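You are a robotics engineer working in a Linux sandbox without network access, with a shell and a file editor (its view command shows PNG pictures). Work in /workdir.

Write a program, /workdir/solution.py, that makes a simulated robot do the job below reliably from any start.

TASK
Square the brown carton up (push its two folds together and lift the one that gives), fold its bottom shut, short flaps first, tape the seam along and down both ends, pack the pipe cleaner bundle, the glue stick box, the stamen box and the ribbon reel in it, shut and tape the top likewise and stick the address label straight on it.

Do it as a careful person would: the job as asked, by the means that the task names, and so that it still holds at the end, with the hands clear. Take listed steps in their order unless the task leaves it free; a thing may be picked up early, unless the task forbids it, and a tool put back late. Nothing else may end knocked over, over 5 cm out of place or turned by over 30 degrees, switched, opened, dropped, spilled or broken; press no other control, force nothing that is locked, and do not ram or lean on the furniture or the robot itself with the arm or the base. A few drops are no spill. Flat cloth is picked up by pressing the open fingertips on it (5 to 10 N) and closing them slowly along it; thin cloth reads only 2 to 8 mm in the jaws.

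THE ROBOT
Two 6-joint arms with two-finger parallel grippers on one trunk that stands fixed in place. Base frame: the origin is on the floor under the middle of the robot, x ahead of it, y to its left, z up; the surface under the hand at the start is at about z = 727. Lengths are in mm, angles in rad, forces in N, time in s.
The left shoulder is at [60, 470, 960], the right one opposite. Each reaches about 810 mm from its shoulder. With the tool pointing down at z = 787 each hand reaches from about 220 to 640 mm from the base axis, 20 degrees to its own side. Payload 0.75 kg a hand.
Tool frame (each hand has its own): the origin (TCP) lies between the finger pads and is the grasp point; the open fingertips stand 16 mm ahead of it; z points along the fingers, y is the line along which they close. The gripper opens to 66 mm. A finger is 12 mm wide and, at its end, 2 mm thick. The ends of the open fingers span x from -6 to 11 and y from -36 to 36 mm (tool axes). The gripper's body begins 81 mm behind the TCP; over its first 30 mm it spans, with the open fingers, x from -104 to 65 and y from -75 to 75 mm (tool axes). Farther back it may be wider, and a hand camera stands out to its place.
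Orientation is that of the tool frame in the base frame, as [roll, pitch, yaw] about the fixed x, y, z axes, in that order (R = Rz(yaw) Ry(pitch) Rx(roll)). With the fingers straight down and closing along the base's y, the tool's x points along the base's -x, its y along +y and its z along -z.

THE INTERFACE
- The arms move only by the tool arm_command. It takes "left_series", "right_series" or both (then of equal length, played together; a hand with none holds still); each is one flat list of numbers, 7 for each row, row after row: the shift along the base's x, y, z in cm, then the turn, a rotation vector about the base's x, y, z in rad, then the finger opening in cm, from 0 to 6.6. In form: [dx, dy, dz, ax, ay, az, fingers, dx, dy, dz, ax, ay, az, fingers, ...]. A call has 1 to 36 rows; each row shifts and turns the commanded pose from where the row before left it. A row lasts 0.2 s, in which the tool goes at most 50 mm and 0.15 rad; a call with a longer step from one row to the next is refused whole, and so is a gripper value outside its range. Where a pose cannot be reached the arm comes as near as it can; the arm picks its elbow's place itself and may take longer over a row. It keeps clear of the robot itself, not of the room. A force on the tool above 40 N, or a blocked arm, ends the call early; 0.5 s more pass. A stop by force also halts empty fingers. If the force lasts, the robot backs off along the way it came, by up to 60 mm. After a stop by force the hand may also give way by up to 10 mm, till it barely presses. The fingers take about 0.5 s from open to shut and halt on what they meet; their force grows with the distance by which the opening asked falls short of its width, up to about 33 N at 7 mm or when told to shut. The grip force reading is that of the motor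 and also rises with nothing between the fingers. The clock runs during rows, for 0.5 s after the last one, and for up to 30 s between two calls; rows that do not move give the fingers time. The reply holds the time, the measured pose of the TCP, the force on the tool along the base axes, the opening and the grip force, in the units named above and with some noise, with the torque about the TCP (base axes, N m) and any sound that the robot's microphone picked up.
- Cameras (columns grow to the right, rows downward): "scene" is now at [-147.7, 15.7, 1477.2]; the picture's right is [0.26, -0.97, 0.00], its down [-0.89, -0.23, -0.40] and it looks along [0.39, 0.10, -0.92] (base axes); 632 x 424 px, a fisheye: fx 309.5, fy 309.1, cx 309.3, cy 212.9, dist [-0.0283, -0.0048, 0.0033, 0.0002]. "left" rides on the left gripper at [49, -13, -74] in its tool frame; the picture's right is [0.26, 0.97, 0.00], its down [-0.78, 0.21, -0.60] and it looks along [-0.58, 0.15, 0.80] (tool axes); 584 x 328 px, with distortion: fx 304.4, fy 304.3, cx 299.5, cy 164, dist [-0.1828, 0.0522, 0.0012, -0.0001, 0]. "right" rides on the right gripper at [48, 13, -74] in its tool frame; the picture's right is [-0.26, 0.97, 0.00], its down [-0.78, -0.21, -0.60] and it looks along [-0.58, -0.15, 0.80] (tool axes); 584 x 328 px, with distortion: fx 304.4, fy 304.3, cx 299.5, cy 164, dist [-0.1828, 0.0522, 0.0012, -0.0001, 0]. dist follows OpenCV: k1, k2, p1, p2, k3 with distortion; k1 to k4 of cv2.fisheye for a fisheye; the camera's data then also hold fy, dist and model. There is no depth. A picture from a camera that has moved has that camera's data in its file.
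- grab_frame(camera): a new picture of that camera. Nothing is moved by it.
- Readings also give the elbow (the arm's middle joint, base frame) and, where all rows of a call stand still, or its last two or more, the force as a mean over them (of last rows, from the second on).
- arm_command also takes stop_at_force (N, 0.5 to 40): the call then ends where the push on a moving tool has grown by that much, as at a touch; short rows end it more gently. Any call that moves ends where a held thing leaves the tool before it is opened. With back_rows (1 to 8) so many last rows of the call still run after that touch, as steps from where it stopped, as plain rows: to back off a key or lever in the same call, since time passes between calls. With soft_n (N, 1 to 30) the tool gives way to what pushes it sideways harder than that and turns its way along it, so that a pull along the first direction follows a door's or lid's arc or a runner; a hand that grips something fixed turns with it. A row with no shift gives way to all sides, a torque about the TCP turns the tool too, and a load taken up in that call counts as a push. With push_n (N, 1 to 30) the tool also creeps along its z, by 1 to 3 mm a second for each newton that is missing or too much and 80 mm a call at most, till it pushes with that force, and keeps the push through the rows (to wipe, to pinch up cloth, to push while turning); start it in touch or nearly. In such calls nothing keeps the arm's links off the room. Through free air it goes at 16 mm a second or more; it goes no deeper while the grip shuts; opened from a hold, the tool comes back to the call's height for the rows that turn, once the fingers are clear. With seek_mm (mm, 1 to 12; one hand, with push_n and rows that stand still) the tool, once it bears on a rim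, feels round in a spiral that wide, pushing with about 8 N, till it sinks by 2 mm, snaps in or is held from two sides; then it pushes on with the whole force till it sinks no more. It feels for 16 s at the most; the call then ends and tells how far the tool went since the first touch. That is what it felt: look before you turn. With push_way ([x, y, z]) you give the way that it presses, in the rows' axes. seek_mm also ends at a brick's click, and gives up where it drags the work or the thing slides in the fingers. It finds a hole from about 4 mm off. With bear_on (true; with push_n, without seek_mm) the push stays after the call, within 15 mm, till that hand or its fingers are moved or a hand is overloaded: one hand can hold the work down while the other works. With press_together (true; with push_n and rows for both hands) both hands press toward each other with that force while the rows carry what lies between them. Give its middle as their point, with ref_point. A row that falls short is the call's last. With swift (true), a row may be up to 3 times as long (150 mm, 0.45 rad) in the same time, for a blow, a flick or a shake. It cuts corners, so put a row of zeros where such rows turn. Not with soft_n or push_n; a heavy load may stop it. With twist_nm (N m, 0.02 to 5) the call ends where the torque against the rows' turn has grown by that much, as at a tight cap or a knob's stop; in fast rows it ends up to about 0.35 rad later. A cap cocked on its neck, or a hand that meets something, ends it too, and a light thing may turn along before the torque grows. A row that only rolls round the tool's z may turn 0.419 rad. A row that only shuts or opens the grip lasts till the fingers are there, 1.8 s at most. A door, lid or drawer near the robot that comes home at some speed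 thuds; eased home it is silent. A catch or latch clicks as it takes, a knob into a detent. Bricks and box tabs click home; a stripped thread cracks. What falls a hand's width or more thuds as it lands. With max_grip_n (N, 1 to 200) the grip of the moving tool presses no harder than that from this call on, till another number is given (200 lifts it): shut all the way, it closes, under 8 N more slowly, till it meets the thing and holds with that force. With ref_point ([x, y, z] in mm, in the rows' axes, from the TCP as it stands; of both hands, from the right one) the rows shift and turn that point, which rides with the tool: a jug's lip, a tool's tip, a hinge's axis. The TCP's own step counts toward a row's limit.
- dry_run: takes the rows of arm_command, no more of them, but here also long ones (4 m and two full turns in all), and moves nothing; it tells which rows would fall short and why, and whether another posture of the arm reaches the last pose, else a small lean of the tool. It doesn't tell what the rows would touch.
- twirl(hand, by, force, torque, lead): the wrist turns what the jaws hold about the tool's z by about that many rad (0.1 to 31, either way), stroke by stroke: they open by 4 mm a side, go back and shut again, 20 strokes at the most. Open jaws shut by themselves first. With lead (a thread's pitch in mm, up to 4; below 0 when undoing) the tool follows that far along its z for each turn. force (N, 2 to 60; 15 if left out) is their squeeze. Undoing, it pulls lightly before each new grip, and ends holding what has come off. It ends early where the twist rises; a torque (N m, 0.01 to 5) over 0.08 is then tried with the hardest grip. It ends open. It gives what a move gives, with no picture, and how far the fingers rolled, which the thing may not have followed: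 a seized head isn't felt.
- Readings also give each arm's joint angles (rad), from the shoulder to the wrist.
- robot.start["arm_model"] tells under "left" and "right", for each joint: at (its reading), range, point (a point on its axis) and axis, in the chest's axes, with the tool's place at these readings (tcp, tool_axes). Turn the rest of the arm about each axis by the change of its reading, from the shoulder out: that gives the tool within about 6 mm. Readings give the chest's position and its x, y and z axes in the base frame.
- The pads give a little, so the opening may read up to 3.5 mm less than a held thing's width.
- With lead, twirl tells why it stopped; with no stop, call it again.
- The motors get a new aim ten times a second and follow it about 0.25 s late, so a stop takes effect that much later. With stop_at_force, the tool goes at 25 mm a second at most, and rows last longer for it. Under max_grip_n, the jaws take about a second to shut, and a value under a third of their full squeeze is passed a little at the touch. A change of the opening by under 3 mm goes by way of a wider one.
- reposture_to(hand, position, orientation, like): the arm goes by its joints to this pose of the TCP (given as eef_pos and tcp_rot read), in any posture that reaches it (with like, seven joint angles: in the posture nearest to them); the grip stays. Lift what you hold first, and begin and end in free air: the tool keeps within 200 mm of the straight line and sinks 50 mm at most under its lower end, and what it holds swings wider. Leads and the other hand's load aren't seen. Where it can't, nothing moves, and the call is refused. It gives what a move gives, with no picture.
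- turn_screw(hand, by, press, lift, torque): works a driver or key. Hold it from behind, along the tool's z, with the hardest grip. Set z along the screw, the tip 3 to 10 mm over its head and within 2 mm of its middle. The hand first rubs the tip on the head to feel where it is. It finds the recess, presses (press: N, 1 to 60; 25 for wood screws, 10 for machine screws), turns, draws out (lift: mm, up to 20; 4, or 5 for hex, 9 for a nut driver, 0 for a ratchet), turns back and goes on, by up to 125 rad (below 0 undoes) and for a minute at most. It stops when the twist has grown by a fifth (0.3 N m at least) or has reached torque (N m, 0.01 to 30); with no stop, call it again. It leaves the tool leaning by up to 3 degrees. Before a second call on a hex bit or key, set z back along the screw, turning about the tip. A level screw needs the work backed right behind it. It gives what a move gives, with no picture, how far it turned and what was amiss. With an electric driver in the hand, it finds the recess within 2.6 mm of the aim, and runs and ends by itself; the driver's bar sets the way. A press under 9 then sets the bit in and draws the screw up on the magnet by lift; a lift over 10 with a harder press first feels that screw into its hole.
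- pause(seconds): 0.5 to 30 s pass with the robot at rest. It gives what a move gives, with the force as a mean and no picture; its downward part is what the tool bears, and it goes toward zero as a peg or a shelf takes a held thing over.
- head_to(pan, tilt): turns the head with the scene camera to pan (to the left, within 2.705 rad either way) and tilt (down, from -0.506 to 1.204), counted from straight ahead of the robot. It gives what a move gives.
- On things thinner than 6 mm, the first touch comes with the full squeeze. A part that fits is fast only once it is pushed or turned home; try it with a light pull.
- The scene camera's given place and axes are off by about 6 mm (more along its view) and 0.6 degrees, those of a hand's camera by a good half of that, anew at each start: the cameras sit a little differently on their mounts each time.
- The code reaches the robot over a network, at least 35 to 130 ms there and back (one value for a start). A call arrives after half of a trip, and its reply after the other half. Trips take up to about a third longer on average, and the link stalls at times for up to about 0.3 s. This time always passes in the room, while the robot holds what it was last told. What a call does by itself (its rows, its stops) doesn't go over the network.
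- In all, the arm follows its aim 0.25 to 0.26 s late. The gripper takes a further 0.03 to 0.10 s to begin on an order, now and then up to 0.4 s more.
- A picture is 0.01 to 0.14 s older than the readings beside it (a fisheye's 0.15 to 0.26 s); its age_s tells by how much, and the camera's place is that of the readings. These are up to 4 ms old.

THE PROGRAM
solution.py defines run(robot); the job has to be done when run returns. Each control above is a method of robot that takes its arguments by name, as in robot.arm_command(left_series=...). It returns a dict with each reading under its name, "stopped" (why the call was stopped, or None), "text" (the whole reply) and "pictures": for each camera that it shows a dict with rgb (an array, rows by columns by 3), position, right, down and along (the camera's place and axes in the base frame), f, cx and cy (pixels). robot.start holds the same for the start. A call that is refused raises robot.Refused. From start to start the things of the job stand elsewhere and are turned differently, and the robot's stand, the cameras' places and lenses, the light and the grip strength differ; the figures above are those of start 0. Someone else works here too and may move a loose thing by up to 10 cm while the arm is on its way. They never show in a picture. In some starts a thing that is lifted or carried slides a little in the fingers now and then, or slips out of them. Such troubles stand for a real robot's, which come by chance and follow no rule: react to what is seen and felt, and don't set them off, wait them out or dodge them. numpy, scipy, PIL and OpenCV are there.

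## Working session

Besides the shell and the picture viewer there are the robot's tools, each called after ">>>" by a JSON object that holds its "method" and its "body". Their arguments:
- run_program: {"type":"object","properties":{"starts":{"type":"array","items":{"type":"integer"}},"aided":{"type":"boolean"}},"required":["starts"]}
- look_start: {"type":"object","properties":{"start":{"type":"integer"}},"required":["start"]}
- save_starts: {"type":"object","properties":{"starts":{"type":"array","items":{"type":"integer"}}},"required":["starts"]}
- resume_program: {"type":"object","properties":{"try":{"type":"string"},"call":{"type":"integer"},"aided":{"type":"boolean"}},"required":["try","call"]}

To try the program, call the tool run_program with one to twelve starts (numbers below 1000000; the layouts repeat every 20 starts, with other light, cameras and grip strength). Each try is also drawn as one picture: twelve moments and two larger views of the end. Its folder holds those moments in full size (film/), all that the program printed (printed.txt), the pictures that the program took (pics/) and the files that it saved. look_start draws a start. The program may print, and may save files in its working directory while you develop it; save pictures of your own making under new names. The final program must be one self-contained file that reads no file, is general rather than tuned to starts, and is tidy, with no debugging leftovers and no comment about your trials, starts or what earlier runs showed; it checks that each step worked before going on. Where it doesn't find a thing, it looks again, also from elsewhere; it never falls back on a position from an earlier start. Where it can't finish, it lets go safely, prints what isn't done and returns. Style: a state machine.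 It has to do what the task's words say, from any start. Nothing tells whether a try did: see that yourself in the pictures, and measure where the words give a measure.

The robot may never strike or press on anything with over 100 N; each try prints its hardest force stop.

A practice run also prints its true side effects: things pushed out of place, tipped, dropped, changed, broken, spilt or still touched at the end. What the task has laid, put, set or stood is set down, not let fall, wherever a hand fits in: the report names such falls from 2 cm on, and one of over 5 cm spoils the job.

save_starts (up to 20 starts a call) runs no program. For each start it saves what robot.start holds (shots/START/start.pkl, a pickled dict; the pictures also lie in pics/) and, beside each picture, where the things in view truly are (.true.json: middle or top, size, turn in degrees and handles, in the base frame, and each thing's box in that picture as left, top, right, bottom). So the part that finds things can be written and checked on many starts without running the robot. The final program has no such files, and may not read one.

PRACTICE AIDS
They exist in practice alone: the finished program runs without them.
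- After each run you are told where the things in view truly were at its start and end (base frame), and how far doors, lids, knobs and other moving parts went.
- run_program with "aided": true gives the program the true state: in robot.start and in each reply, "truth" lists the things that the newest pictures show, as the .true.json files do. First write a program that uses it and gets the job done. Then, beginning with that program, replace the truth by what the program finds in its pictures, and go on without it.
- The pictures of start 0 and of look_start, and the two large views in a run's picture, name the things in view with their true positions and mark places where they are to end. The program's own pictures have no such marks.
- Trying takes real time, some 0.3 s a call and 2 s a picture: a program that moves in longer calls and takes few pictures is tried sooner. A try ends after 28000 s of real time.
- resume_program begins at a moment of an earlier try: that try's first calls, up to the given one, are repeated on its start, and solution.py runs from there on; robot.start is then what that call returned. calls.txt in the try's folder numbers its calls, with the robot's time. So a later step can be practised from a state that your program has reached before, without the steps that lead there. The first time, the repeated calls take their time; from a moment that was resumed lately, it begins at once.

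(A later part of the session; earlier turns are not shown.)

```bash
cd /workdir && cat > /tmp/m.py <<'E'
import json,pickle,numpy as np,cv2
ims=[]
for i in range(20):
    s=pickle.load(open(f'shots/{i}/start.pkl','rb'))
    im=s['pictures']['scene']['rgb'][10:290,60:600,::-1].copy()
    cv2.putText(im,str(i),(5,270),0,1,(0,255,255),2)
    ims.append(im)
    print('---',i,s['head pan, tilt'],s['left_eef_pos'],s['right_eef_pos'],s['chest position'])
    seen={}
    for c in ['scene','left','right']:
        for t in json.load(open(f'shots/{i}/pics/000_{c}.true.json'))['things']:
            seen[t['name']]=t
    for n,t in seen.items():
        if 'flap' in n: continue
        print('  ',n,{k:v for k,v in t.items() if k not in('name','box','moves','shut_open','tilt')})
for k in range(4):
    a=ims[k*6:k*6+6]
    while len(a)<6:a.append(ims[0]*0)
    cv2.imwrite(f'/tmp/m{k}.png',np.vstack([np.hstack(a[j*2:j*2+2]) for j in range(3)]))
E
python3 /tmp/m.py
```

```text
--- 0 [0.26, 1.159] [286.2, 33.4, 1053.1] [372.4, -245.2, 1042.5] [-0.1, 0.1, 960.1]
   pipe cleaner bundle {'centre': [330.0, -2.0, 737.0], 'size': [138.0, 37.0, 25.0], 'yaw': 11.0, 'foot_top_z': [725.0, 750.0]}
   brown carton inside {'top': [340.0, -203.0, 805.0], 'size': [198.0, 138.0], 'yaw': -123.0}
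   glue stick box {'centre': [234.0, 61.0, 734.0], 'size': [105.0, 34.0, 18.0], 'yaw': 0.0, 'foot_top_z': [725.0, 743.0]}
   stamen box {'centre': [258.0, 133.0, 739.0], 'size': [48.0, 48.0, 28.0], 'yaw': -83.0, 'foot_top_z': [725.0, 753.0]}
   ribbon reel {'centre': [342.0, 101.0, 737.0], 'size': [50.0, 50.0, 25.0], 'yaw': -41.0, 'foot_top_z': [725.0, 750.0]}
   address label {'centre': [465.0, 23.0, 800.0], 'size': [62.0, 90.0, 0.0], 'yaw': -96.0, 'foot_top_z': [799.0, 801.0]}
   brown carton left wall {'centre': [394.0, -201.0, 735.0], 'axis': [-0.84, 0.54, 0.0], 'pivot': [353.0, -264.0, 736.0], 'now': 2.0}
   brown carton back wall {'centre': [297.0, -353.0, 738.0], 'axis': [-0.84, 0.54, 0.0], 'pivot': [240.0, -441.0, 736.0], 'now': 178.0}
   label feeder {'centre': [503.0, 19.0, 762.0], 'size': [120.0, 118.0, 75.0], 'yaw': -96.0, 'foot_top_z': [725.0, 800.0]}
   carton leaflet {'centre': [689.0, -287.0, 858.0], 'size': [420.0, 193.0, 265.0], 'yaw': -92.0, 'foot_top_z': [725.0, 990.0]}
--- 1 [-0.695, 0.672] [348.9, 41.3, 976.0] [378.0, -347.4, 960.8] [0.1, -0.0, 960.0]
   brown carton {'centre': [507.0, -274.0, 729.0], 'size': [210.0, 101.0, 4.0], 'yaw': -110.0, 'foot_top_z': [727.0, 730.0]}
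   pipe cleaner bundle {'centre': [333.0, -119.0, 739.0], 'size': [138.0, 37.0, 25.0], 'yaw': 82.0, 'foot_top_z': [725.0, 754.0]}
   brown carton inside {'top': [465.0, -259.0, 805.0], 'size': [198.0, 138.0], 'yaw': -110.0}
   glue stick box {'centre': [422.0, 11.0, 734.0], 'size': [105.0, 34.0, 18.0], 'yaw': -7.0, 'foot_top_z': [725.0, 743.0]}
   stamen box {'centre': [305.0, 27.0, 739.0], 'size': [48.0, 48.0, 28.0], 'yaw': -109.0, 'foot_top_z': [725.0, 753.0]}
   ribbon reel {'centre': [455.0, -67.0, 737.0], 'size': [50.0, 50.0, 25.0], 'yaw': -19.0, 'foot_top_z': [725.0, 750.0]}
   address label {'centre': [559.0, 26.0, 800.0], 'size': [62.0, 90.0, 0.0], 'yaw': -68.0, 'foot_top_z': [799.0, 801.0]}
   brown carton back wall {'centre': [456.0, -415.0, 738.0], 'axis': [-0.94, 0.34, 0.0], 'pivot': [421.0, -514.0, 736.0], 'now': 178.0}
   brown carton left wall {'centre': [517.0, -246.0, 735.0], 'axis': [-0.94, 0.34, 0.0], 'pivot': [492.0, -316.0, 736.0], 'now': 2.0}
   label feeder {'centre': [594.0, 40.0, 762.0], 'size': [120.0, 118.0, 75.0], 'yaw': -68.0, 'foot_top_z': [725.0, 800.0]}
--- 2 [-0.089, 1.201] [350.4, 37.9, 1011.0] [409.8, -280.1, 962.6] [0.1, 0.0, 960.0]
   brown carton {'centre': [412.0, -217.0, 729.0], 'size': [210.0, 101.0, 4.0], 'yaw': -116.0, 'foot_top_z': [727.0, 730.0]}
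   pipe cleaner bundle {'centre': [299.0, -30.0, 737.0], 'size': [138.0, 37.0, 25.0], 'yaw': -2.0, 'foot_top_z': [725.0, 750.0]}
   brown carton inside {'top': [372.0, -197.0, 805.0], 'size': [198.0, 138.0], 'yaw': -116.0}
   glue stick box {'centre': [226.0, 39.0, 734.0], 'size': [105.0, 34.0, 18.0], 'yaw': 4.0, 'foot_top_z': [725.0, 743.0]}
   stamen box {'centre': [236.0, -129.0, 741.0], 'size': [48.0, 48.0, 28.0], 'yaw': 90.0, 'foot_top_z': [727.0, 755.0]}
   ribbon reel {'centre': [265.0, 121.0, 737.0], 'size': [50.0, 50.0, 25.0], 'yaw': -143.0, 'foot_top_z': [725.0, 750.0]}
   address label {'centre': [478.0, 71.0, 800.0], 'size': [62.0, 90.0, 0.0], 'yaw': -79.0, 'foot_top_z': [799.0, 801.0]}
   brown carton back wall {'centre': [346.0, -352.0, 738.0], 'axis': [-0.9, 0.44, 0.0], 'pivot': [300.0, -446.0, 736.0], 'now': 178.0}
   brown carton left wall {'centre': [425.0, -190.0, 735.0], 'axis': [-0.9, 0.44, 0.0], 'pivot': [392.0, -257.0, 736.0], 'now': 2.0}
   label feeder {'centre': [516.0, 78.0, 762.0], 'size': [120.0, 118.0, 75.0], 'yaw': -79.0, 'foot_top_z': [725.0, 800.0]}
--- 3 [0.241, 0.911] [339.3, 96.9, 1005.9] [364.4, -202.3, 983.6] [0.1, 0.1, 960.1]
   brown carton {'centre': [453.0, -197.0, 729.0], 'size': [210.0, 101.0, 4.0], 'yaw': -94.0, 'foot_top_z': [727.0, 730.0]}
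   pipe cleaner bundle {'centre': [411.0, 34.0, 737.0], 'size': [138.0, 37.0, 25.0], 'yaw': -2.0, 'foot_top_z': [725.0, 750.0]}
   brown carton inside {'top': [408.0, -194.0, 805.0], 'size': [198.0, 138.0], 'yaw': -94.0}
   glue stick box {'centre': [355.0, 89.0, 734.0], 'size': [105.0, 34.0, 18.0], 'yaw': 0.0, 'foot_top_z': [725.0, 743.0]}
   stamen box {'centre': [351.0, 151.0, 739.0], 'size': [48.0, 48.0, 28.0], 'yaw': -8.0, 'foot_top_z': [725.0, 753.0]}
   ribbon reel {'centre': [456.0, 103.0, 737.0], 'size': [50.0, 50.0, 25.0], 'yaw': 170.0, 'foot_top_z': [725.0, 750.0]}
   address label {'centre': [557.0, 93.0, 800.0], 'size': [62.0, 90.0, 0.0], 'yaw': -92.0, 'foot_top_z': [799.0, 801.0]}
   brown carton left wall {'centre': [454.0, -167.0, 735.0], 'axis': [-1.0, 0.06, 0.0], 'pivot': [450.0, -241.0, 736.0], 'now': 2.0}
   brown carton back wall {'centre': [443.0, -346.0, 738.0], 'axis': [-1.0, 0.06, 0.0], 'pivot': [437.0, -451.0, 736.0], 'now': 178.0}
   label feeder {'centre': [595.0, 92.0, 762.0], 'size': [120.0, 118.0, 75.0], 'yaw': -92.0, 'foot_top_z': [725.0, 800.0]}
--- 4 [0.054, 1.058] [368.0, 195.4, 957.9] [328.9, -127.0, 1018.2] [-0.1, 0.1, 959.9]
   brown carton {'centre': [430.0, -104.0, 729.0], 'size': [210.0, 101.0, 4.0], 'yaw': -73.0, 'foot_top_z': [727.0, 730.0]}
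   pipe cleaner bundle {'centre': [432.0, 141.0, 737.0], 'size': [138.0, 37.0, 25.0], 'yaw': 11.0, 'foot_top_z': [725.0, 750.0]}
   brown carton inside {'top': [387.0, -117.0, 805.0], 'size': [198.0, 138.0], 'yaw': -73.0}
   glue stick box {'centre': [475.0, 232.0, 734.0], 'size': [105.0, 34.0, 18.0], 'yaw': 160.0, 'foot_top_z': [725.0, 743.0]}
   stamen box {'centre': [318.0, 282.0, 739.0], 'size': [48.0, 48.0, 28.0], 'yaw': 150.0, 'foot_top_z': [725.0, 753.0]}
   ribbon reel {'centre': [311.0, 202.0, 737.0], 'size': [50.0, 50.0, 25.0], 'yaw': 91.0, 'foot_top_z': [725.0, 750.0]}
   address label {'centre': [590.0, 221.0, 800.0], 'size': [62.0, 90.0, 0.0], 'yaw': -87.0, 'foot_top_z': [799.0, 801.0]}
   brown carton left wall {'centre': [421.0, -75.0, 735.0], 'axis': [-0.95, -0.3, 0.0], 'pivot': [443.0, -147.0, 736.0], 'now': 2.0}
   label feeder {'centre': [628.0, 223.0, 762.0], 'size': [120.0, 118.0, 75.0], 'yaw': -87.0, 'foot_top_z': [725.0, 800.0]}
   brown carton back wall {'centre': [474.0, -247.0, 738.0], 'axis': [-0.95, -0.3, 0.0], 'pivot': [505.0, -347.0, 736.0], 'now': 178.0}
   hamper tray {'centre': [416.0, 490.0, 740.0], 'size': [300.0, 252.0, 30.0], 'yaw': -90.0, 'foot_top_z': [725.0, 755.0]}
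--- 5 [-0.017, 0.737] [284.4, 48.2, 1054.7] [354.6, -219.0, 1062.9] [0.1, 0.1, 960.1]
   pipe cleaner bundle {'centre': [311.0, -17.0, 737.0], 'size': [138.0, 37.0, 25.0], 'yaw': 3.0, 'foot_top_z': [725.0, 750.0]}
   brown carton inside {'top': [433.0, -229.0, 805.0], 'size': [198.0, 138.0], 'yaw': -96.0}
   glue stick box {'centre': [344.0, 49.0, 734.0], 'size': [105.0, 34.0, 18.0], 'yaw': 3.0, 'foot_top_z': [725.0, 743.0]}
   stamen box {'centre': [272.0, 124.0, 739.0], 'size': [48.0, 48.0, 28.0], 'yaw': 80.0, 'foot_top_z': [725.0, 753.0]}
   ribbon reel {'centre': [424.0, 126.0, 737.0], 'size': [50.0, 50.0, 25.0], 'yaw': 148.0, 'foot_top_z': [725.0, 750.0]}
   address label {'centre': [553.0, 54.0, 800.0], 'size': [62.0, 90.0, 0.0], 'yaw': -88.0, 'foot_top_z': [799.0, 801.0]}
   brown carton left wall {'centre': [480.0, -204.0, 735.0], 'axis': [-0.99, 0.11, 0.0], 'pivot': [472.0, -278.0, 736.0], 'now': 2.0}
   brown carton back wall {'centre': [461.0, -383.0, 738.0], 'axis': [-0.99, 0.11, 0.0], 'pivot': [449.0, -487.0, 736.0], 'now': 178.0}
   label feeder {'centre': [591.0, 55.0, 762.0], 'size': [120.0, 118.0, 75.0], 'yaw': -88.0, 'foot_top_z': [725.0, 800.0]}
   hamper tray {'centre': [366.0, 340.0, 740.0], 'size': [300.0, 252.0, 30.0], 'yaw': -90.0, 'foot_top_z': [725.0, 755.0]}
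--- 6 [0.255, 1.201] [350.5, 31.3, 1001.4] [382.6, -298.6, 973.8] [0.0, -0.1, 960.1]
   brown carton {'centre': [446.0, -249.0, 729.0], 'size': [210.0, 101.0, 4.0], 'yaw': -96.0, 'foot_top_z': [727.0, 730.0]}
   pipe cleaner bundle {'centre': [337.0, -72.0, 737.0], 'size': [138.0, 37.0, 25.0], 'yaw': -166.0, 'foot_top_z': [725.0, 750.0]}
   brown carton inside {'top': [402.0, -244.0, 805.0], 'size': [198.0, 138.0], 'yaw': -96.0}
   glue stick box {'centre': [398.0, 50.0, 734.0], 'size': [105.0, 34.0, 18.0], 'yaw': -78.0, 'foot_top_z': [725.0, 743.0]}
   stamen box {'centre': [310.0, 91.0, 739.0], 'size': [48.0, 48.0, 28.0], 'yaw': -92.0, 'foot_top_z': [725.0, 753.0]}
   ribbon reel {'centre': [302.0, 16.0, 737.0], 'size': [50.0, 50.0, 25.0], 'yaw': 155.0, 'foot_top_z': [725.0, 750.0]}
   address label {'centre': [468.0, 52.0, 800.0], 'size': [62.0, 90.0, 0.0], 'yaw': -90.0, 'foot_top_z': [799.0, 801.0]}
   brown carton back wall {'centre': [429.0, -398.0, 738.0], 'axis': [-0.99, 0.11, 0.0], 'pivot': [417.0, -502.0, 736.0], 'now': 178.0}
   brown carton left wall {'centre': [449.0, -219.0, 735.0], 'axis': [-0.99, 0.11, 0.0], 'pivot': [441.0, -294.0, 736.0], 'now': 2.0}
   label feeder {'centre': [506.0, 52.0, 762.0], 'size': [120.0, 118.0, 75.0], 'yaw': -90.0, 'foot_top_z': [725.0, 800.0]}
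--- 7 [0.12, 0.909] [351.0, 27.6, 1005.9] [388.9, -410.9, 1051.9] [0.1, 0.0, 960.0]
   brown carton {'centre': [388.0, -304.0, 729.0], 'size': [210.0, 101.0, 4.0], 'yaw': -78.0, 'foot_top_z': [727.0, 730.0]}
   pipe cleaner bundle {'centre': [313.0, -68.0, 737.0], 'size': [138.0, 37.0, 25.0], 'yaw': -3.0, 'foot_top_z': [725.0, 750.0]}
   brown carton inside {'top': [345.0, -313.0, 805.0], 'size': [198.0, 138.0], 'yaw': -78.0}
   glue stick box {'centre': [304.0, -11.0, 734.0], 'size': [105.0, 34.0, 18.0], 'yaw': -1.0, 'foot_top_z': [725.0, 743.0]}
   stamen box {'centre': [291.0, 66.0, 739.0], 'size': [48.0, 48.0, 28.0], 'yaw': -165.0, 'foot_top_z': [725.0, 753.0]}
   ribbon reel {'centre': [386.0, 75.0, 737.0], 'size': [50.0, 50.0, 25.0], 'yaw': 41.0, 'foot_top_z': [725.0, 750.0]}
   address label {'centre': [513.0, -22.0, 800.0], 'size': [62.0, 90.0, 0.0], 'yaw': -87.0, 'foot_top_z': [799.0, 801.0]}
   brown carton back wall {'centre': [418.0, -451.0, 738.0], 'axis': [-0.98, -0.2, 0.0], 'pivot': [440.0, -554.0, 736.0], 'now': 178.0}
   label feeder {'centre': [551.0, -20.0, 762.0], 'size': [120.0, 118.0, 75.0], 'yaw': -87.0, 'foot_top_z': [725.0, 800.0]}
   brown carton left wall {'centre': [382.0, -275.0, 735.0], 'axis': [-0.98, -0.2, 0.0], 'pivot': [397.0, -348.0, 736.0], 'now': 2.0}
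--- 8 [-0.047, 0.757] [361.1, 208.6, 988.6] [376.0, -180.1, 1010.5] [0.1, 0.1, 959.9]
   brown carton {'centre': [428.0, -108.0, 729.0], 'size': [210.0, 101.0, 4.0], 'yaw': -66.0, 'foot_top_z': [727.0, 730.0]}
   pipe cleaner bundle {'centre': [423.0, 69.0, 737.0], 'size': [138.0, 37.0, 25.0], 'yaw': -170.0, 'foot_top_z': [725.0, 750.0]}
   brown carton inside {'top': [387.0, -126.0, 805.0], 'size': [198.0, 138.0], 'yaw': -66.0}
   glue stick box {'centre': [407.0, 143.0, 734.0], 'size': [105.0, 34.0, 18.0], 'yaw': -10.0, 'foot_top_z': [725.0, 743.0]}
   stamen box {'centre': [332.0, 241.0, 739.0], 'size': [48.0, 48.0, 28.0], 'yaw': 152.0, 'foot_top_z': [725.0, 753.0]}
   ribbon reel {'centre': [498.0, 227.0, 737.0], 'size': [50.0, 50.0, 25.0], 'yaw': -73.0, 'foot_top_z': [725.0, 750.0]}
   address label {'centre': [583.0, 149.0, 800.0], 'size': [62.0, 90.0, 0.0], 'yaw': -75.0, 'foot_top_z': [799.0, 801.0]}
   brown carton left wall {'centre': [415.0, -81.0, 735.0], 'axis': [-0.91, -0.41, 0.0], 'pivot': [446.0, -149.0, 736.0], 'now': 2.0}
   brown carton back wall {'centre': [490.0, -245.0, 738.0], 'axis': [-0.91, -0.41, 0.0], 'pivot': [533.0, -340.0, 736.0], 'now': 178.0}
   label feeder {'centre': [619.0, 158.0, 762.0], 'size': [120.0, 118.0, 75.0], 'yaw': -75.0, 'foot_top_z': [725.0, 800.0]}
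--- 9 [0.194, 1.035] [350.3, 30.7, 966.3] [442.8, -332.1, 979.1] [-0.1, -0.2, 960.0]
   brown carton {'centre': [333.0, -205.0, 729.0], 'size': [210.0, 101.0, 4.0], 'yaw': -90.0, 'foot_top_z': [727.0, 730.0]}
   pipe cleaner bundle {'centre': [343.0, -56.0, 739.0], 'size': [138.0, 37.0, 25.0], 'yaw': -169.0, 'foot_top_z': [725.0, 753.0]}
   brown carton inside {'top': [288.0, -205.0, 805.0], 'size': [198.0, 138.0], 'yaw': -90.0}
   glue stick box {'centre': [298.0, 42.0, 734.0], 'size': [105.0, 34.0, 18.0], 'yaw': -136.0, 'foot_top_z': [725.0, 743.0]}
   stamen box {'centre': [233.0, 132.0, 739.0], 'size': [48.0, 48.0, 28.0], 'yaw': -86.0, 'foot_top_z': [725.0, 753.0]}
   ribbon reel {'centre': [333.0, 132.0, 737.0], 'size': [50.0, 50.0, 25.0], 'yaw': -90.0, 'foot_top_z': [725.0, 750.0]}
   address label {'centre': [456.0, 45.0, 800.0], 'size': [62.0, 90.0, 0.0], 'yaw': -90.0, 'foot_top_z': [799.0, 801.0]}
   label feeder {'centre': [494.0, 45.0, 762.0], 'size': [120.0, 118.0, 75.0], 'yaw': -90.0, 'foot_top_z': [725.0, 800.0]}
   brown carton back wall {'centre': [333.0, -355.0, 738.0], 'axis': [-1.0, 0.0, 0.0], 'pivot': [333.0, -460.0, 736.0], 'now': 178.0}
   brown carton left wall {'centre': [333.0, -175.0, 735.0], 'axis': [-1.0, 0.0, 0.0], 'pivot': [333.0, -250.0, 736.0], 'now': 2.0}
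   carton leaflet {'centre': [727.0, -300.0, 858.0], 'size': [420.0, 193.0, 265.0], 'yaw': -90.0, 'foot_top_z': [725.0, 990.0]}
--- 10 [0.084, 1.201] [335.7, 108.0, 976.7] [315.2, -158.9, 1043.7] [0.0, 0.0, 960.0]
   brown carton {'centre': [474.0, -203.0, 729.0], 'size': [210.0, 101.0, 4.0], 'yaw': -97.0, 'foot_top_z': [727.0, 730.0]}
   pipe cleaner bundle {'centre': [334.0, -23.0, 737.0], 'size': [138.0, 37.0, 25.0], 'yaw': 5.0, 'foot_top_z': [725.0, 750.0]}
   brown carton inside {'top': [430.0, -197.0, 805.0], 'size': [198.0, 138.0], 'yaw': -97.0}
   glue stick box {'centre': [326.0, 56.0, 734.0], 'size': [105.0, 34.0, 18.0], 'yaw': -25.0, 'foot_top_z': [725.0, 743.0]}
   stamen box {'centre': [293.0, 146.0, 739.0], 'size': [48.0, 48.0, 28.0], 'yaw': -111.0, 'foot_top_z': [725.0, 753.0]}
   ribbon reel {'centre': [385.0, 138.0, 737.0], 'size': [50.0, 50.0, 25.0], 'yaw': -90.0, 'foot_top_z': [725.0, 750.0]}
   address label {'centre': [456.0, 47.0, 800.0], 'size': [62.0, 90.0, 0.0], 'yaw': -91.0, 'foot_top_z': [799.0, 801.0]}
   label feeder {'centre': [494.0, 46.0, 762.0], 'size': [120.0, 118.0, 75.0], 'yaw': -91.0, 'foot_top_z': [725.0, 800.0]}
   hamper tray {'centre': [366.0, 340.0, 740.0], 'size': [300.0, 252.0, 30.0], 'yaw': -90.0, 'foot_top_z': [725.0, 755.0]}
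   brown carton left wall {'centre': [478.0, -173.0, 735.0], 'axis': [-0.99, 0.13, 0.0], 'pivot': [468.0, -247.0, 736.0], 'now': 2.0}
   brown carton back wall {'centre': [454.0, -351.0, 738.0], 'axis': [-0.99, 0.13, 0.0], 'pivot': [441.0, -455.0, 736.0], 'now': 178.0}
--- 11 [0.185, 1.201] [466.9, 272.3, 965.4] [284.5, -45.7, 1042.4] [0.0, -0.0, 960.0]
   brown carton {'centre': [421.0, -89.0, 729.0], 'size': [210.0, 101.0, 4.0], 'yaw': -68.0, 'foot_top_z': [727.0, 730.0]}
   pipe cleaner bundle {'centre': [367.0, 139.0, 737.0], 'size': [138.0, 37.0, 25.0], 'yaw': 1.0, 'foot_top_z': [725.0, 750.0]}
   brown carton inside {'top': [380.0, -106.0, 805.0], 'size': [198.0, 138.0], 'yaw': -68.0}
   glue stick box {'centre': [387.0, 199.0, 734.0], 'size': [105.0, 34.0, 18.0], 'yaw': -2.0, 'foot_top_z': [725.0, 743.0]}
   stamen box {'centre': [298.0, 289.0, 739.0], 'size': [48.0, 48.0, 28.0], 'yaw': -7.0, 'foot_top_z': [725.0, 753.0]}
   ribbon reel {'centre': [407.0, 283.0, 737.0], 'size': [50.0, 50.0, 25.0], 'yaw': 26.0, 'foot_top_z': [725.0, 750.0]}
   address label {'centre': [481.0, 233.0, 800.0], 'size': [62.0, 90.0, 0.0], 'yaw': -93.0, 'foot_top_z': [799.0, 801.0]}
   label feeder {'centre': [519.0, 231.0, 762.0], 'size': [120.0, 118.0, 75.0], 'yaw': -93.0, 'foot_top_z': [725.0, 800.0]}
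   hamper tray {'centre': [416.0, 490.0, 740.0], 'size': [300.0, 252.0, 30.0], 'yaw': -90.0, 'foot_top_z': [725.0, 755.0]}
   brown carton left wall {'centre': [410.0, -61.0, 735.0], 'axis': [-0.93, -0.37, 0.0], 'pivot': [438.0, -130.0, 736.0], 'now': 2.0}
   blue face cloth {'centre': [639.0, 532.0, 740.0], 'corners': [[559.0, 436.0, 736.0], [653.0, 434.0, 738.0], [712.0, 590.0, 743.0], [652.0, 630.0, 734.0]], 'top_z': 775.0, 'own_corners': [[697.0, 576.0, 726.0], [661.0, 630.0, 727.0], [600.0, 437.0, 726.0], [710.0, 489.0, 727.0]], 'lies_open': 0.33}
--- 12 [-0.513, 0.654] [333.8, 114.6, 994.3] [484.9, -317.4, 964.8] [0.1, -0.0, 960.1]
   brown carton {'centre': [373.0, -198.0, 729.0], 'size': [210.0, 101.0, 4.0], 'yaw': -91.0, 'foot_top_z': [727.0, 730.0]}
   pipe cleaner bundle {'centre': [393.0, -8.0, 739.0], 'size': [138.0, 37.0, 25.0], 'yaw': -36.0, 'foot_top_z': [725.0, 753.0]}
   brown carton inside {'top': [329.0, -198.0, 805.0], 'size': [198.0, 138.0], 'yaw': -91.0}
   glue stick box {'centre': [321.0, 139.0, 734.0], 'size': [105.0, 34.0, 18.0], 'yaw': -9.0, 'foot_top_z': [725.0, 743.0]}
   stamen box {'centre': [427.0, 111.0, 739.0], 'size': [48.0, 48.0, 28.0], 'yaw': -167.0, 'foot_top_z': [725.0, 753.0]}
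   ribbon reel {'centre': [577.0, 37.0, 737.0], 'size': [50.0, 50.0, 25.0], 'yaw': 5.0, 'foot_top_z': [725.0, 750.0]}
   address label {'centre': [518.0, 145.0, 800.0], 'size': [62.0, 90.0, 0.0], 'yaw': -93.0, 'foot_top_z': [799.0, 801.0]}
   brown carton back wall {'centre': [372.0, -348.0, 738.0], 'axis': [-1.0, 0.01, 0.0], 'pivot': [371.0, -453.0, 736.0], 'now': 178.0}
   brown carton left wall {'centre': [374.0, -168.0, 735.0], 'axis': [-1.0, 0.01, 0.0], 'pivot': [373.0, -243.0, 736.0], 'now': 2.0}
   blue tape gun {'centre': [520.0, -559.0, 754.0], 'size': [307.0, 125.0, 58.0], 'yaw': 13.0, 'foot_top_z': [725.0, 783.0], 'handles': [[433.0, -597.0, 754.0]]}
   label feeder {'centre': [556.0, 143.0, 762.0], 'size': [120.0, 118.0, 75.0], 'yaw': -93.0, 'foot_top_z': [725.0, 800.0]}
--- 13 [0.178, 0.813] [339.8, 92.7, 966.9] [414.2, -292.6, 1036.5] [0.0, -0.1, 960.1]
   pipe cleaner bundle {'centre': [369.0, -24.0, 737.0], 'size': [138.0, 37.0, 25.0], 'yaw': 1.0, 'foot_top_z': [725.0, 750.0]}
   brown carton inside {'top': [460.0, -201.0, 805.0], 'size': [198.0, 138.0], 'yaw': -95.0}
   glue stick box {'centre': [402.0, 51.0, 734.0], 'size': [105.0, 34.0, 18.0], 'yaw': -4.0, 'foot_top_z': [725.0, 743.0]}
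   stamen box {'centre': [321.0, 143.0, 739.0], 'size': [48.0, 48.0, 28.0], 'yaw': -81.0, 'foot_top_z': [725.0, 753.0]}
   ribbon reel {'centre': [500.0, 61.0, 737.0], 'size': [50.0, 50.0, 25.0], 'yaw': -168.0, 'foot_top_z': [725.0, 750.0]}
   address label {'centre': [610.0, 63.0, 800.0], 'size': [62.0, 90.0, 0.0], 'yaw': -116.0, 'foot_top_z': [799.0, 801.0]}
   brown carton back wall {'centre': [492.0, -354.0, 738.0], 'axis': [-1.0, 0.08, 0.0], 'pivot': [483.0, -459.0, 736.0], 'now': 178.0}
   brown carton left wall {'centre': [507.0, -175.0, 735.0], 'axis': [-1.0, 0.08, 0.0], 'pivot': [501.0, -250.0, 736.0], 'now': 2.0}
   hamper tray {'centre': [416.0, 340.0, 740.0], 'size': [300.0, 252.0, 30.0], 'yaw': -90.0, 'foot_top_z': [725.0, 755.0]}
   label feeder {'centre': [645.0, 46.0, 762.0], 'size': [120.0, 118.0, 75.0], 'yaw': -116.0, 'foot_top_z': [725.0, 800.0]}
--- 14 [-0.087, 0.574] [348.9, 48.8, 1028.4] [402.4, -353.1, 975.7] [-0.1, -0.1, 959.9]
   brown carton {'centre': [350.0, -259.0, 729.0], 'size': [210.0, 101.0, 4.0], 'yaw': -100.0, 'foot_top_z': [727.0, 730.0]}
   pipe cleaner bundle {'centre': [394.0, -78.0, 739.0], 'size': [138.0, 37.0, 25.0], 'yaw': -151.0, 'foot_top_z': [725.0, 752.0]}
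   brown carton inside {'top': [306.0, -251.0, 805.0], 'size': [198.0, 138.0], 'yaw': -100.0}
   glue stick box {'centre': [341.0, 17.0, 734.0], 'size': [105.0, 34.0, 18.0], 'yaw': -175.0, 'foot_top_z': [725.0, 743.0]}
   stamen box {'centre': [272.0, 90.0, 739.0], 'size': [48.0, 48.0, 28.0], 'yaw': 11.0, 'foot_top_z': [725.0, 753.0]}
   ribbon reel {'centre': [442.0, 15.0, 737.0], 'size': [50.0, 50.0, 25.0], 'yaw': -94.0, 'foot_top_z': [725.0, 750.0]}
   address label {'centre': [554.0, 23.0, 800.0], 'size': [62.0, 90.0, 0.0], 'yaw': -114.0, 'foot_top_z': [799.0, 801.0]}
   brown carton back wall {'centre': [323.0, -406.0, 738.0], 'axis': [-0.98, 0.18, 0.0], 'pivot': [305.0, -510.0, 736.0], 'now': 178.0}
   brown carton left wall {'centre': [355.0, -229.0, 735.0], 'axis': [-0.98, 0.18, 0.0], 'pivot': [342.0, -303.0, 736.0], 'now': 2.0}
   label feeder {'centre': [589.0, 8.0, 762.0], 'size': [120.0, 118.0, 75.0], 'yaw': -114.0, 'foot_top_z': [725.0, 800.0]}
--- 15 [-0.473, 1.201] [280.6, 66.7, 1050.1] [423.2, -264.9, 996.3] [-0.1, 0.0, 959.9]
   brown carton {'centre': [367.0, -201.0, 729.0], 'size': [210.0, 101.0, 4.0], 'yaw': -79.0, 'foot_top_z': [727.0, 730.0]}
   pipe cleaner bundle {'centre': [287.0, 31.0, 737.0], 'size': [138.0, 37.0, 25.0], 'yaw': -5.0, 'foot_top_z': [725.0, 750.0]}
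   brown carton inside {'top': [324.0, -209.0, 805.0], 'size': [198.0, 138.0], 'yaw': -79.0}
   glue stick box {'centre': [394.0, 100.0, 734.0], 'size': [105.0, 34.0, 18.0], 'yaw': 8.0, 'foot_top_z': [725.0, 743.0]}
   stamen box {'centre': [279.0, 183.0, 739.0], 'size': [48.0, 48.0, 28.0], 'yaw': -82.0, 'foot_top_z': [725.0, 753.0]}
   ribbon reel {'centre': [289.0, 109.0, 737.0], 'size': [50.0, 50.0, 25.0], 'yaw': -78.0, 'foot_top_z': [725.0, 750.0]}
   address label {'centre': [530.0, 61.0, 800.0], 'size': [62.0, 90.0, 0.0], 'yaw': -89.0, 'foot_top_z': [799.0, 801.0]}
   brown carton back wall {'centre': [395.0, -349.0, 738.0], 'axis': [-0.98, -0.18, 0.0], 'pivot': [414.0, -452.0, 736.0], 'now': 178.0}
   brown carton left wall {'centre': [362.0, -172.0, 735.0], 'axis': [-0.98, -0.18, 0.0], 'pivot': [376.0, -245.0, 736.0], 'now': 2.0}
   carton leaflet {'centre': [750.0, -246.0, 858.0], 'size': [420.0, 193.0, 265.0], 'yaw': -81.0, 'foot_top_z': [725.0, 990.0]}
--- 16 [-0.332, 0.691] [381.8, 222.7, 1001.7] [380.6, -168.8, 959.3] [0.1, -0.0, 960.1]
   brown carton {'centre': [433.0, -105.0, 729.0], 'size': [210.0, 101.0, 4.0], 'yaw': -90.0, 'foot_top_z': [727.0, 730.0]}
   pipe cleaner bundle {'centre': [383.0, 82.0, 737.0], 'size': [138.0, 37.0, 25.0], 'yaw': 0.0, 'foot_top_z': [725.0, 750.0]}
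   brown carton inside {'top': [388.0, -105.0, 805.0], 'size': [198.0, 138.0], 'yaw': -90.0}
   glue stick box {'centre': [363.0, 155.0, 734.0], 'size': [105.0, 34.0, 18.0], 'yaw': -2.0, 'foot_top_z': [725.0, 743.0]}
   stamen box {'centre': [376.0, 247.0, 739.0], 'size': [48.0, 48.0, 28.0], 'yaw': -163.0, 'foot_top_z': [725.0, 753.0]}
   ribbon reel {'centre': [488.0, 140.0, 737.0], 'size': [50.0, 50.0, 25.0], 'yaw': 92.0, 'foot_top_z': [725.0, 750.0]}
   address label {'centre': [556.0, 145.0, 800.0], 'size': [62.0, 90.0, 0.0], 'yaw': -90.0, 'foot_top_z': [799.0, 801.0]}
   brown carton back wall {'centre': [433.0, -255.0, 738.0], 'axis': [-1.0, 0.0, 0.0], 'pivot': [433.0, -360.0, 736.0], 'now': 178.0}
   brown carton left wall {'centre': [433.0, -75.0, 735.0], 'axis': [-1.0, 0.0, 0.0], 'pivot': [433.0, -150.0, 736.0], 'now': 2.0}
   label feeder {'centre': [594.0, 145.0, 762.0], 'size': [120.0, 118.0, 75.0], 'yaw': -90.0, 'foot_top_z': [725.0, 800.0]}
--- 17 [-0.466, 1.072] [345.5, 70.0, 991.0] [353.5, -286.4, 1060.2] [0.1, 0.0, 959.8]
   brown carton {'centre': [433.0, -255.0, 729.0], 'size': [210.0, 101.0, 4.0], 'yaw': -90.0, 'foot_top_z': [727.0, 730.0]}
   pipe cleaner bundle {'centre': [428.0, -82.0, 737.0], 'size': [138.0, 37.0, 25.0], 'yaw': -10.0, 'foot_top_z': [725.0, 750.0]}
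   brown carton inside {'top': [388.0, -255.0, 805.0], 'size': [198.0, 138.0], 'yaw': -90.0}
   glue stick box {'centre': [363.0, 5.0, 734.0], 'size': [105.0, 34.0, 18.0], 'yaw': -2.0, 'foot_top_z': [725.0, 743.0]}
   stamen box {'centre': [349.0, 73.0, 739.0], 'size': [48.0, 48.0, 28.0], 'yaw': -169.0, 'foot_top_z': [725.0, 753.0]}
   ribbon reel {'centre': [466.0, 69.0, 737.0], 'size': [50.0, 50.0, 25.0], 'yaw': -58.0, 'foot_top_z': [725.0, 750.0]}
   address label {'centre': [556.0, -5.0, 800.0], 'size': [62.0, 90.0, 0.0], 'yaw': -90.0, 'foot_top_z': [799.0, 801.0]}
   brown carton left wall {'centre': [433.0, -225.0, 735.0], 'axis': [-1.0, 0.0, 0.0], 'pivot': [433.0, -300.0, 736.0], 'now': 2.0}
   label feeder {'centre': [594.0, -5.0, 762.0], 'size': [120.0, 118.0, 75.0], 'yaw': -90.0, 'foot_top_z': [725.0, 800.0]}
   hamper tray {'centre': [416.0, 290.0, 740.0], 'size': [300.0, 252.0, 30.0], 'yaw': -90.0, 'foot_top_z': [725.0, 755.0]}
   brown carton back wall {'centre': [433.0, -405.0, 738.0], 'axis': [-1.0, 0.0, 0.0], 'pivot': [433.0, -510.0, 736.0], 'now': 178.0}
--- 18 [-0.031, 1.201] [351.8, 15.7, 986.3] [345.9, -275.8, 972.8] [-0.0, -0.1, 960.0]
   brown carton {'centre': [388.0, -274.0, 729.0], 'size': [210.0, 101.0, 4.0], 'yaw': -102.0, 'foot_top_z': [727.0, 730.0]}
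   pipe cleaner bundle {'centre': [363.0, -79.0, 739.0], 'size': [138.0, 37.0, 25.0], 'yaw': 21.0, 'foot_top_z': [725.0, 752.0]}
   brown carton inside {'top': [344.0, -265.0, 805.0], 'size': [198.0, 138.0], 'yaw': -102.0}
   glue stick box {'centre': [383.0, 15.0, 734.0], 'size': [105.0, 34.0, 18.0], 'yaw': 10.0, 'foot_top_z': [725.0, 743.0]}
   stamen box {'centre': [243.0, -32.0, 739.0], 'size': [48.0, 48.0, 28.0], 'yaw': -81.0, 'foot_top_z': [725.0, 753.0]}
   ribbon reel {'centre': [396.0, 88.0, 737.0], 'size': [50.0, 50.0, 25.0], 'yaw': -88.0, 'foot_top_z': [725.0, 750.0]}
   address label {'centre': [501.0, -27.0, 800.0], 'size': [62.0, 90.0, 0.0], 'yaw': -101.0, 'foot_top_z': [799.0, 801.0]}
   brown carton left wall {'centre': [394.0, -244.0, 735.0], 'axis': [-0.98, 0.21, 0.0], 'pivot': [379.0, -318.0, 736.0], 'now': 2.0}
   brown carton back wall {'centre': [357.0, -420.0, 738.0], 'axis': [-0.98, 0.21, 0.0], 'pivot': [336.0, -523.0, 736.0], 'now': 178.0}
   label feeder {'centre': [539.0, -34.0, 762.0], 'size': [120.0, 118.0, 75.0], 'yaw': -101.0, 'foot_top_z': [725.0, 800.0]}
--- 19 [-0.524, 1.012] [381.3, 168.5, 983.3] [393.0, -137.9, 959.9] [-0.0, -0.0, 960.0]
   brown carton {'centre': [377.0, -130.0, 729.0], 'size': [210.0, 101.0, 4.0], 'yaw': -86.0, 'foot_top_z': [727.0, 730.0]}
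   pipe cleaner bundle {'centre': [417.0, 28.0, 739.0], 'size': [138.0, 37.0, 25.0], 'yaw': -179.0, 'foot_top_z': [727.0, 752.0]}
   brown carton inside {'top': [332.0, -133.0, 805.0], 'size': [198.0, 138.0], 'yaw': -86.0}
   glue stick box {'centre': [286.0, 120.0, 734.0], 'size': [105.0, 34.0, 18.0], 'yaw': 20.0, 'foot_top_z': [725.0, 743.0]}
   stamen box {'centre': [396.0, 109.0, 739.0], 'size': [48.0, 48.0, 28.0], 'yaw': 124.0, 'foot_top_z': [725.0, 753.0]}
   ribbon reel {'centre': [460.0, 222.0, 737.0], 'size': [50.0, 50.0, 25.0], 'yaw': -100.0, 'foot_top_z': [725.0, 750.0]}
   address label {'centre': [557.0, 117.0, 800.0], 'size': [62.0, 90.0, 0.0], 'yaw': -82.0, 'foot_top_z': [799.0, 801.0]}
   brown carton left wall {'centre': [375.0, -100.0, 735.0], 'axis': [-1.0, -0.06, 0.0], 'pivot': [380.0, -175.0, 736.0], 'now': 2.0}
   brown carton back wall {'centre': [386.0, -279.0, 738.0], 'axis': [-1.0, -0.06, 0.0], 'pivot': [393.0, -384.0, 736.0], 'now': 178.0}
   label feeder {'centre': [594.0, 123.0, 762.0], 'size': [120.0, 118.0, 75.0], 'yaw': -82.0, 'foot_top_z': [725.0, 800.0]}
```

View /tmp/m0.png

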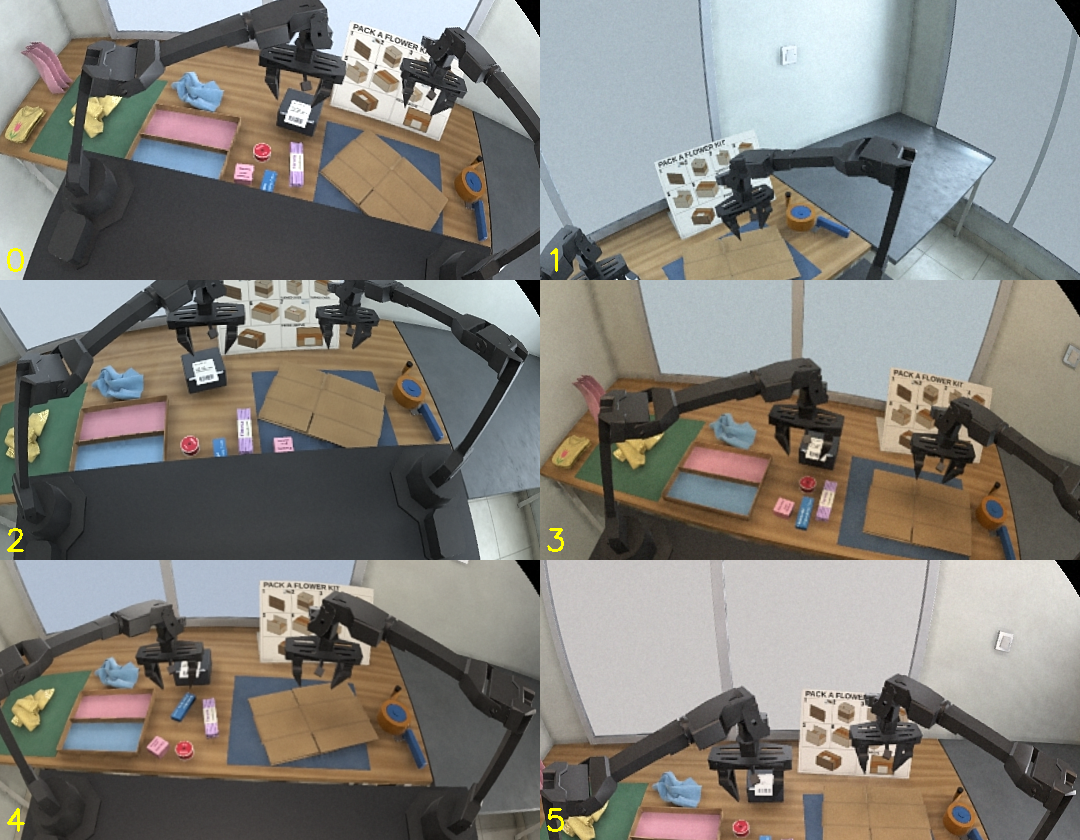

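```bash
mkdir -p /workdir/dev && cd /workdir && cat > dev/base0.py <<'E'
import numpy as np, cv2, math, time, pickle
from scipy.spatial.transform import Rotation as Rot
np.set_printoptions(precision=1, suppress=True, linewidth=200)
def unit(v):
    v=np.asarray(v,float); return v/np.linalg.norm(v)
def frame(z,y):
    z=unit(z); y=np.asarray(y,float); y=unit(y-z*(y@z)); return np.column_stack([np.cross(y,z),y,z])
def rz(a): return Rot.from_euler('z',a,degrees=True).as_matrix()
def ry(a): return Rot.from_euler('y',a,degrees=True).as_matrix()
def rx(a): return Rot.from_euler('x',a,degrees=True).as_matrix()
DOWN=frame([0,0,-1],[0,1,0])
class B:
    def __init__(s,robot):
        s.r=robot; s.last=robot.start
        s.cmd={h:s.pose(h) for h in('left','right')}
        s.grip={h:s.last[h+'_grip_width'] for h in('left','right')}
    def pose(s,h):
        return np.array(s.last[h+'_eef_pos']),Rot.from_euler('xyz',s.last[h+'_tcp_rot']).as_matrix()
    def move(s,step=40,ang=0.13,hold=0,**kw):
        T={h:kw.pop(h) for h in('left','right') if h in kw}
        n=1
        for h,(p,R,g) in T.items():
            p0,R0=s.cmd[h]
            n=max(n,math.ceil(np.linalg.norm(np.array(p)-p0)/step),math.ceil(Rot.from_matrix(R@R0.T).magnitude()/ang))
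        a={}
        for h,(p,R,g) in T.items():
            p0,R0=s.cmd[h]
            if g is not None:s.grip[h]=g
            row=list((np.array(p)-p0)/n/10)+list(Rot.from_matrix(R@R0.T).as_rotvec()/n)+[min(s.grip[h]/10,6.6)]
            a[h+'_series']=[float(x) for x in row*n+([0]*6+row[6:])*hold]
            s.cmd[h]=(np.array(p,float),R)
        s.last=s.r.arm_command(**a,**kw)
        for h in T:
            p,R=s.pose(h)
            print(round(s.last['t'],1),h,'cmd',s.cmd[h][0],'err',p-s.cmd[h][0],np.degrees(Rot.from_matrix(R@s.cmd[h][1].T).as_rotvec()),'F',s.last[h+'_contact_force'],'w',s.last[h+'_grip_width'],s.last['stopped'])
        return s.last
E
cat dev/base0.py > solution.py; cat >> solution.py <<'E'
def run(robot):
    b=B(robot)
    print([x for x in dir(robot) if not x.startswith('_')])
    r=robot.head_to(pan=-0.45,tilt=0.9); print(r['text'],r.keys(),r['pictures'].keys())
    r=b.move(left=([300,250,1000],DOWN,66),right=([400,-280,930],ry(-40)@DOWN,66)); print(r['text'],r.keys(),r['pictures'].keys())
    r=robot.grab_frame(camera='right'); print(r['text'],r.keys())
    r=robot.grab_frame(camera='scene')
    for t in r['truth']: print(t)
    g=[t for t in r['truth'] if 'gun' in t['name']]
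    b.move(right=([480,-280,900],ry(-50)@DOWN,66)); robot.grab_frame(camera='right')
    b.move(right=([480,-280,900],ry(-50)@DOWN@rz(170),66))
    b.move(right=([480,-280,850],ry(-100)@DOWN@rz(180),66)); robot.grab_frame(camera='right')
    b.move(right=([480,-280,950],ry(-50)@DOWN@rz(170),66))
    b.move(right=([400,-280,950],DOWN,66))
    b.move(right=([350,-580,950],DOWN,66)); r=robot.grab_frame(camera='right')
    for t in r['truth']: print(t)
    b.move(right=([370,-580,870],DOWN,66)); r=robot.grab_frame(camera='right')
    b.move(right=([440,-560,830],DOWN,66)); r=robot.grab_frame(camera='right')
    print(robot.dry_run(right_series=[30,0,0,0,0,0,6]))
E
```

```text
(no output)
```

>>> {"method": "run_program", "body": {"starts": [0], "aided": true}}

```text
start 0: the program ran to its end; ended at 20 s after 18 calls; force stops 0; side effects: none; picture: runs/003_start0/film.png
truly, at the start (base frame, mm): pipe cleaner bundle middle [330.0, -2.0, 737.0], turned 11.0 degrees; brown carton inside top [340.0, -203.0, 805.0], turned -123.0 degrees; glue stick box middle [234.0, 61.0, 734.0], turned 0.0 degrees; stamen box middle [258.0, 133.0, 739.0], turned -83.0 degrees; ribbon reel middle [342.0, 101.0, 737.0], turned -41.0 degrees; address label middle [465.0, 23.0, 800.0], turned -96.0 degrees; brown carton left wall middle [394.0, -201.0, 735.0], turned to 2.0 degrees (shut 90.0, open 0.0); brown carton left top flap middle [465.0, -247.0, 735.0], turned to 0.0 degrees (shut 90.0, open 0.0); brown carton left bottom flap middle [322.0, -156.0, 735.0], turned to 0.0 degrees (shut 90.0, open 0.0); brown carton front top flap middle [452.0, -275.0, 729.0], turned to 0.0 degrees (shut 90.0, open 0.0); brown carton front bottom flap middle [303.0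, -179.0, 729.0], turned to 0.0 degrees (shut 90.0, open 0.0); brown carton back wall middle [297.0, -353.0, 738.0], turned to 178.0 degrees (shut 90.0, open 0.0); brown carton back top flap middle [372.0, -401.0, 738.0], turned to 0.0 degrees (shut 90.0, open 0.0); brown carton back bottom flap middle [222.0, -305.0, 738.0], turned to 0.0 degrees (shut 90.0, open 0.0); label feeder middle [503.0, 19.0, 762.0], turned -96.0 degrees; carton leaflet middle [689.0, -287.0, 858.0], turned -92.0 degrees
truly, at the end (base frame, mm): pipe cleaner bundle middle [330.0, -2.0, 737.0], turned 11.0 degrees; brown carton inside top [340.0, -203.0, 805.0], turned -123.0 degrees; glue stick box middle [234.0, 61.0, 734.0], turned 0.0 degrees; stamen box middle [258.0, 133.0, 739.0], turned -83.0 degrees; ribbon reel middle [342.0, 101.0, 737.0], turned -41.0 degrees; address label middle [465.0, 23.0, 800.0], turned -96.0 degrees; blue tape gun middle [386.0, -610.0, 754.0], turned 6.0 degrees; brown carton back top flap middle [372.0, -401.0, 738.0], turned to 0.0 degrees (shut 90.0, open 0.0); hamper tray middle [316.0, 340.0, 740.0], turned -90.0 degrees; brown carton back wall middle [297.0, -353.0, 738.0], turned to 178.0 degrees (shut 90.0, open 0.0); brown carton front top flap middle [452.0, -275.0, 729.0], turned to 0.0 degrees (shut 90.0, open 0.0); brown carton left top flap middle [465.0, -247.0, 735.0], turned to 0.0 degrees (shut 90.0, open 0.0); brown carton back bottom flap middle [222.0, -305.0, 738.0], turned to 0.0 degrees (shut 90.0, open 0.0); blue face cloth middle [539.0, 382.0, 740.0], its own corners [[597.0, 426.0, 726.0], [561.0, 480.0, 727.0], [500.0, 287.0, 726.0], [610.0, 339.0, 727.0]], 33% lying open; label feeder middle [503.0, 19.0, 762.0], turned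 -96.0 degrees; carton leaflet middle [689.0, -287.0, 858.0], turned -92.0 degrees
truly, parts that move: brown carton left wall turns from 90 (shut) to 0 (open) degrees: 2 at the start, 2 to 2 on the way, 2 at the end; brown carton left top flap turns from 90 (shut) to 0 (open) degrees: 0 at the start, 0 to 0 on the way, 0 at the end; brown carton left bottom flap turns from 90 (shut) to 0 (open) degrees: 0 at the start, 0 to 0 on the way, 0 at the end; brown carton front top flap turns from 90 (shut) to 0 (open) degrees: 0 at the start, 0 to 0 on the way, 0 at the end; brown carton front bottom flap turns from 90 (shut) to 0 (open) degrees: 0 at the start, 0 to 0 on the way, 0 at the end; brown carton back wall turns from 90 (shut) to 0 (open) degrees: 178 at the start, 178 to 178 on the way, 178 at the end; brown carton back top flap turns from 90 (shut) to 0 (open) degrees: 0 at the start, 0 to 0 on the way, 0 at the end; brown carton back bottom flap turns from 90 (shut) to 0 (open) degrees: 0 at the start, 0 to 0 on the way, 0 at the end
ot_top_z': [725.0, 743.0]}, {'name': 'stamen box', 'centre': [258.0, 133.0, 739.0], 'size': [48.0, 48.0, 28.0], 'yaw': -83.0, 'tilt': 0, 'foot_top_z': [725.0, 753.0]}, {'name': 'ribbon reel', 'centre': [342.0, 101.0, 737.0], 'size': [50.0, 50.0, 25.0], 'yaw': -41.0, 'tilt': 0, 'foot_top_z': [725.0, 750.0]}, {'name': 'address label', 'centre': [465.0, 23.0, 800.0], 'size': [62.0, 90.0, 0.0], 'yaw': -96.0, 'tilt': 0, 'foot_top_z': [799.0, 801.0]}, {'name': 'blue tape gun', 'centre': [386.0, -610.0, 754.0], 'size': [307.0, 125.0, 58.0], 'yaw': 6.0, 'tilt': 0, 'foot_top_z': [725.0, 783.0], 'handles': [[295.0, -636.0, 754.0]]}, {'name': 'brown carton back top flap', 'centre': [372.0, -401.0, 738.0], 'handles': [[397.0, -417.0, 738.0]],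 'moves': 'turns', 'axis': [0.54, 0.84, 0.0], 'pivot': [339.0, -380.0, 738.0], 'now': 0.0, 'shut_open': [90.0, 0.0]}, {'name': 'hamper tray', 'centre': [316.0, 340.0, 740.0], 'size': [300.0, 252.0, 30.0], 'yaw': -90.0, 'tilt': 0, 'foot_top_z': [725.0, 755.0]}, {'name': 'brown carton back wall', 'centre': [297.0, -353.0, 738.0], 'moves': 'turns', 'axis': [-0.84, 0.54, 0.0], 'pivot': [240.0, -441.0, 736.0], 'now': 178.0, 'shut_open': [90.0, 0.0]}, {'name': 'brown carton front top flap', 'centre': [452.0, -275.0, 729.0], 'handles': [[478.0, -291.0, 729.0]], 'moves': 'turns', 'axis': [-0.54, -0.84, 0.0], 'pivot': [420.0, -254.0, 729.0], 'now': 0.0, 'shut_open': [90.0, 0.0]}, {'name': 'brown carton left top flap', 'centre': [465.0, -247.0, 735.0], 'handles': [[490.0, -263.0, 735.0]], 'moves': 'turns', 'axis': [0.54, 0.84, -0.03], 'pivot': [433.0, -227.0, 735.0], 'now': 0.0, 'shut_open': [90.0, 0.0]}, {'name': 'brown carton back bottom flap', 'centre': [222.0, -305.0, 738.0], 'handles': [[179.0, -318.0, 738.0]], 'moves': 'turns', 'axis': [-0.54, -0.84, 0.0], 'pivot': [254.0, -326.0, 738.0], 'now': 0.0, 'shut_open': [90.0, 0.0]}, {'name': 'blue face cloth', 'centre': [539.0, 382.0, 740.0], 'corners': [[459.0, 286.0, 736.0], [553.0, 284.0, 738.0], [612.0, 440.0, 743.0], [552.0, 480.0, 734.0]], 'top_z': 775.0, 'own_corners': [[597.0, 426.0, 726.0], [561.0, 480.0, 727.0], [500.0, 287.0, 726.0], [610.0, 339.0, 727.0]], 'lies_open': 0.33}, {'name': 'label feeder', 'centre': [503.0, 19.0, 762.0], 'size': [120.0, 118.0, 75.0], 'yaw': -96.0, 'tilt': 0, 'foot_top_z': [725.0, 800.0]}, {'name': 'carton leaflet', 'centre': [689.0, -287.0, 858.0], 'size': [420.0, 193.0, 265.0], 'yaw': -92.0, 'tilt': 0, 'foot_top_z': [725.0, 990.0]}], 'pictures': {}}
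```

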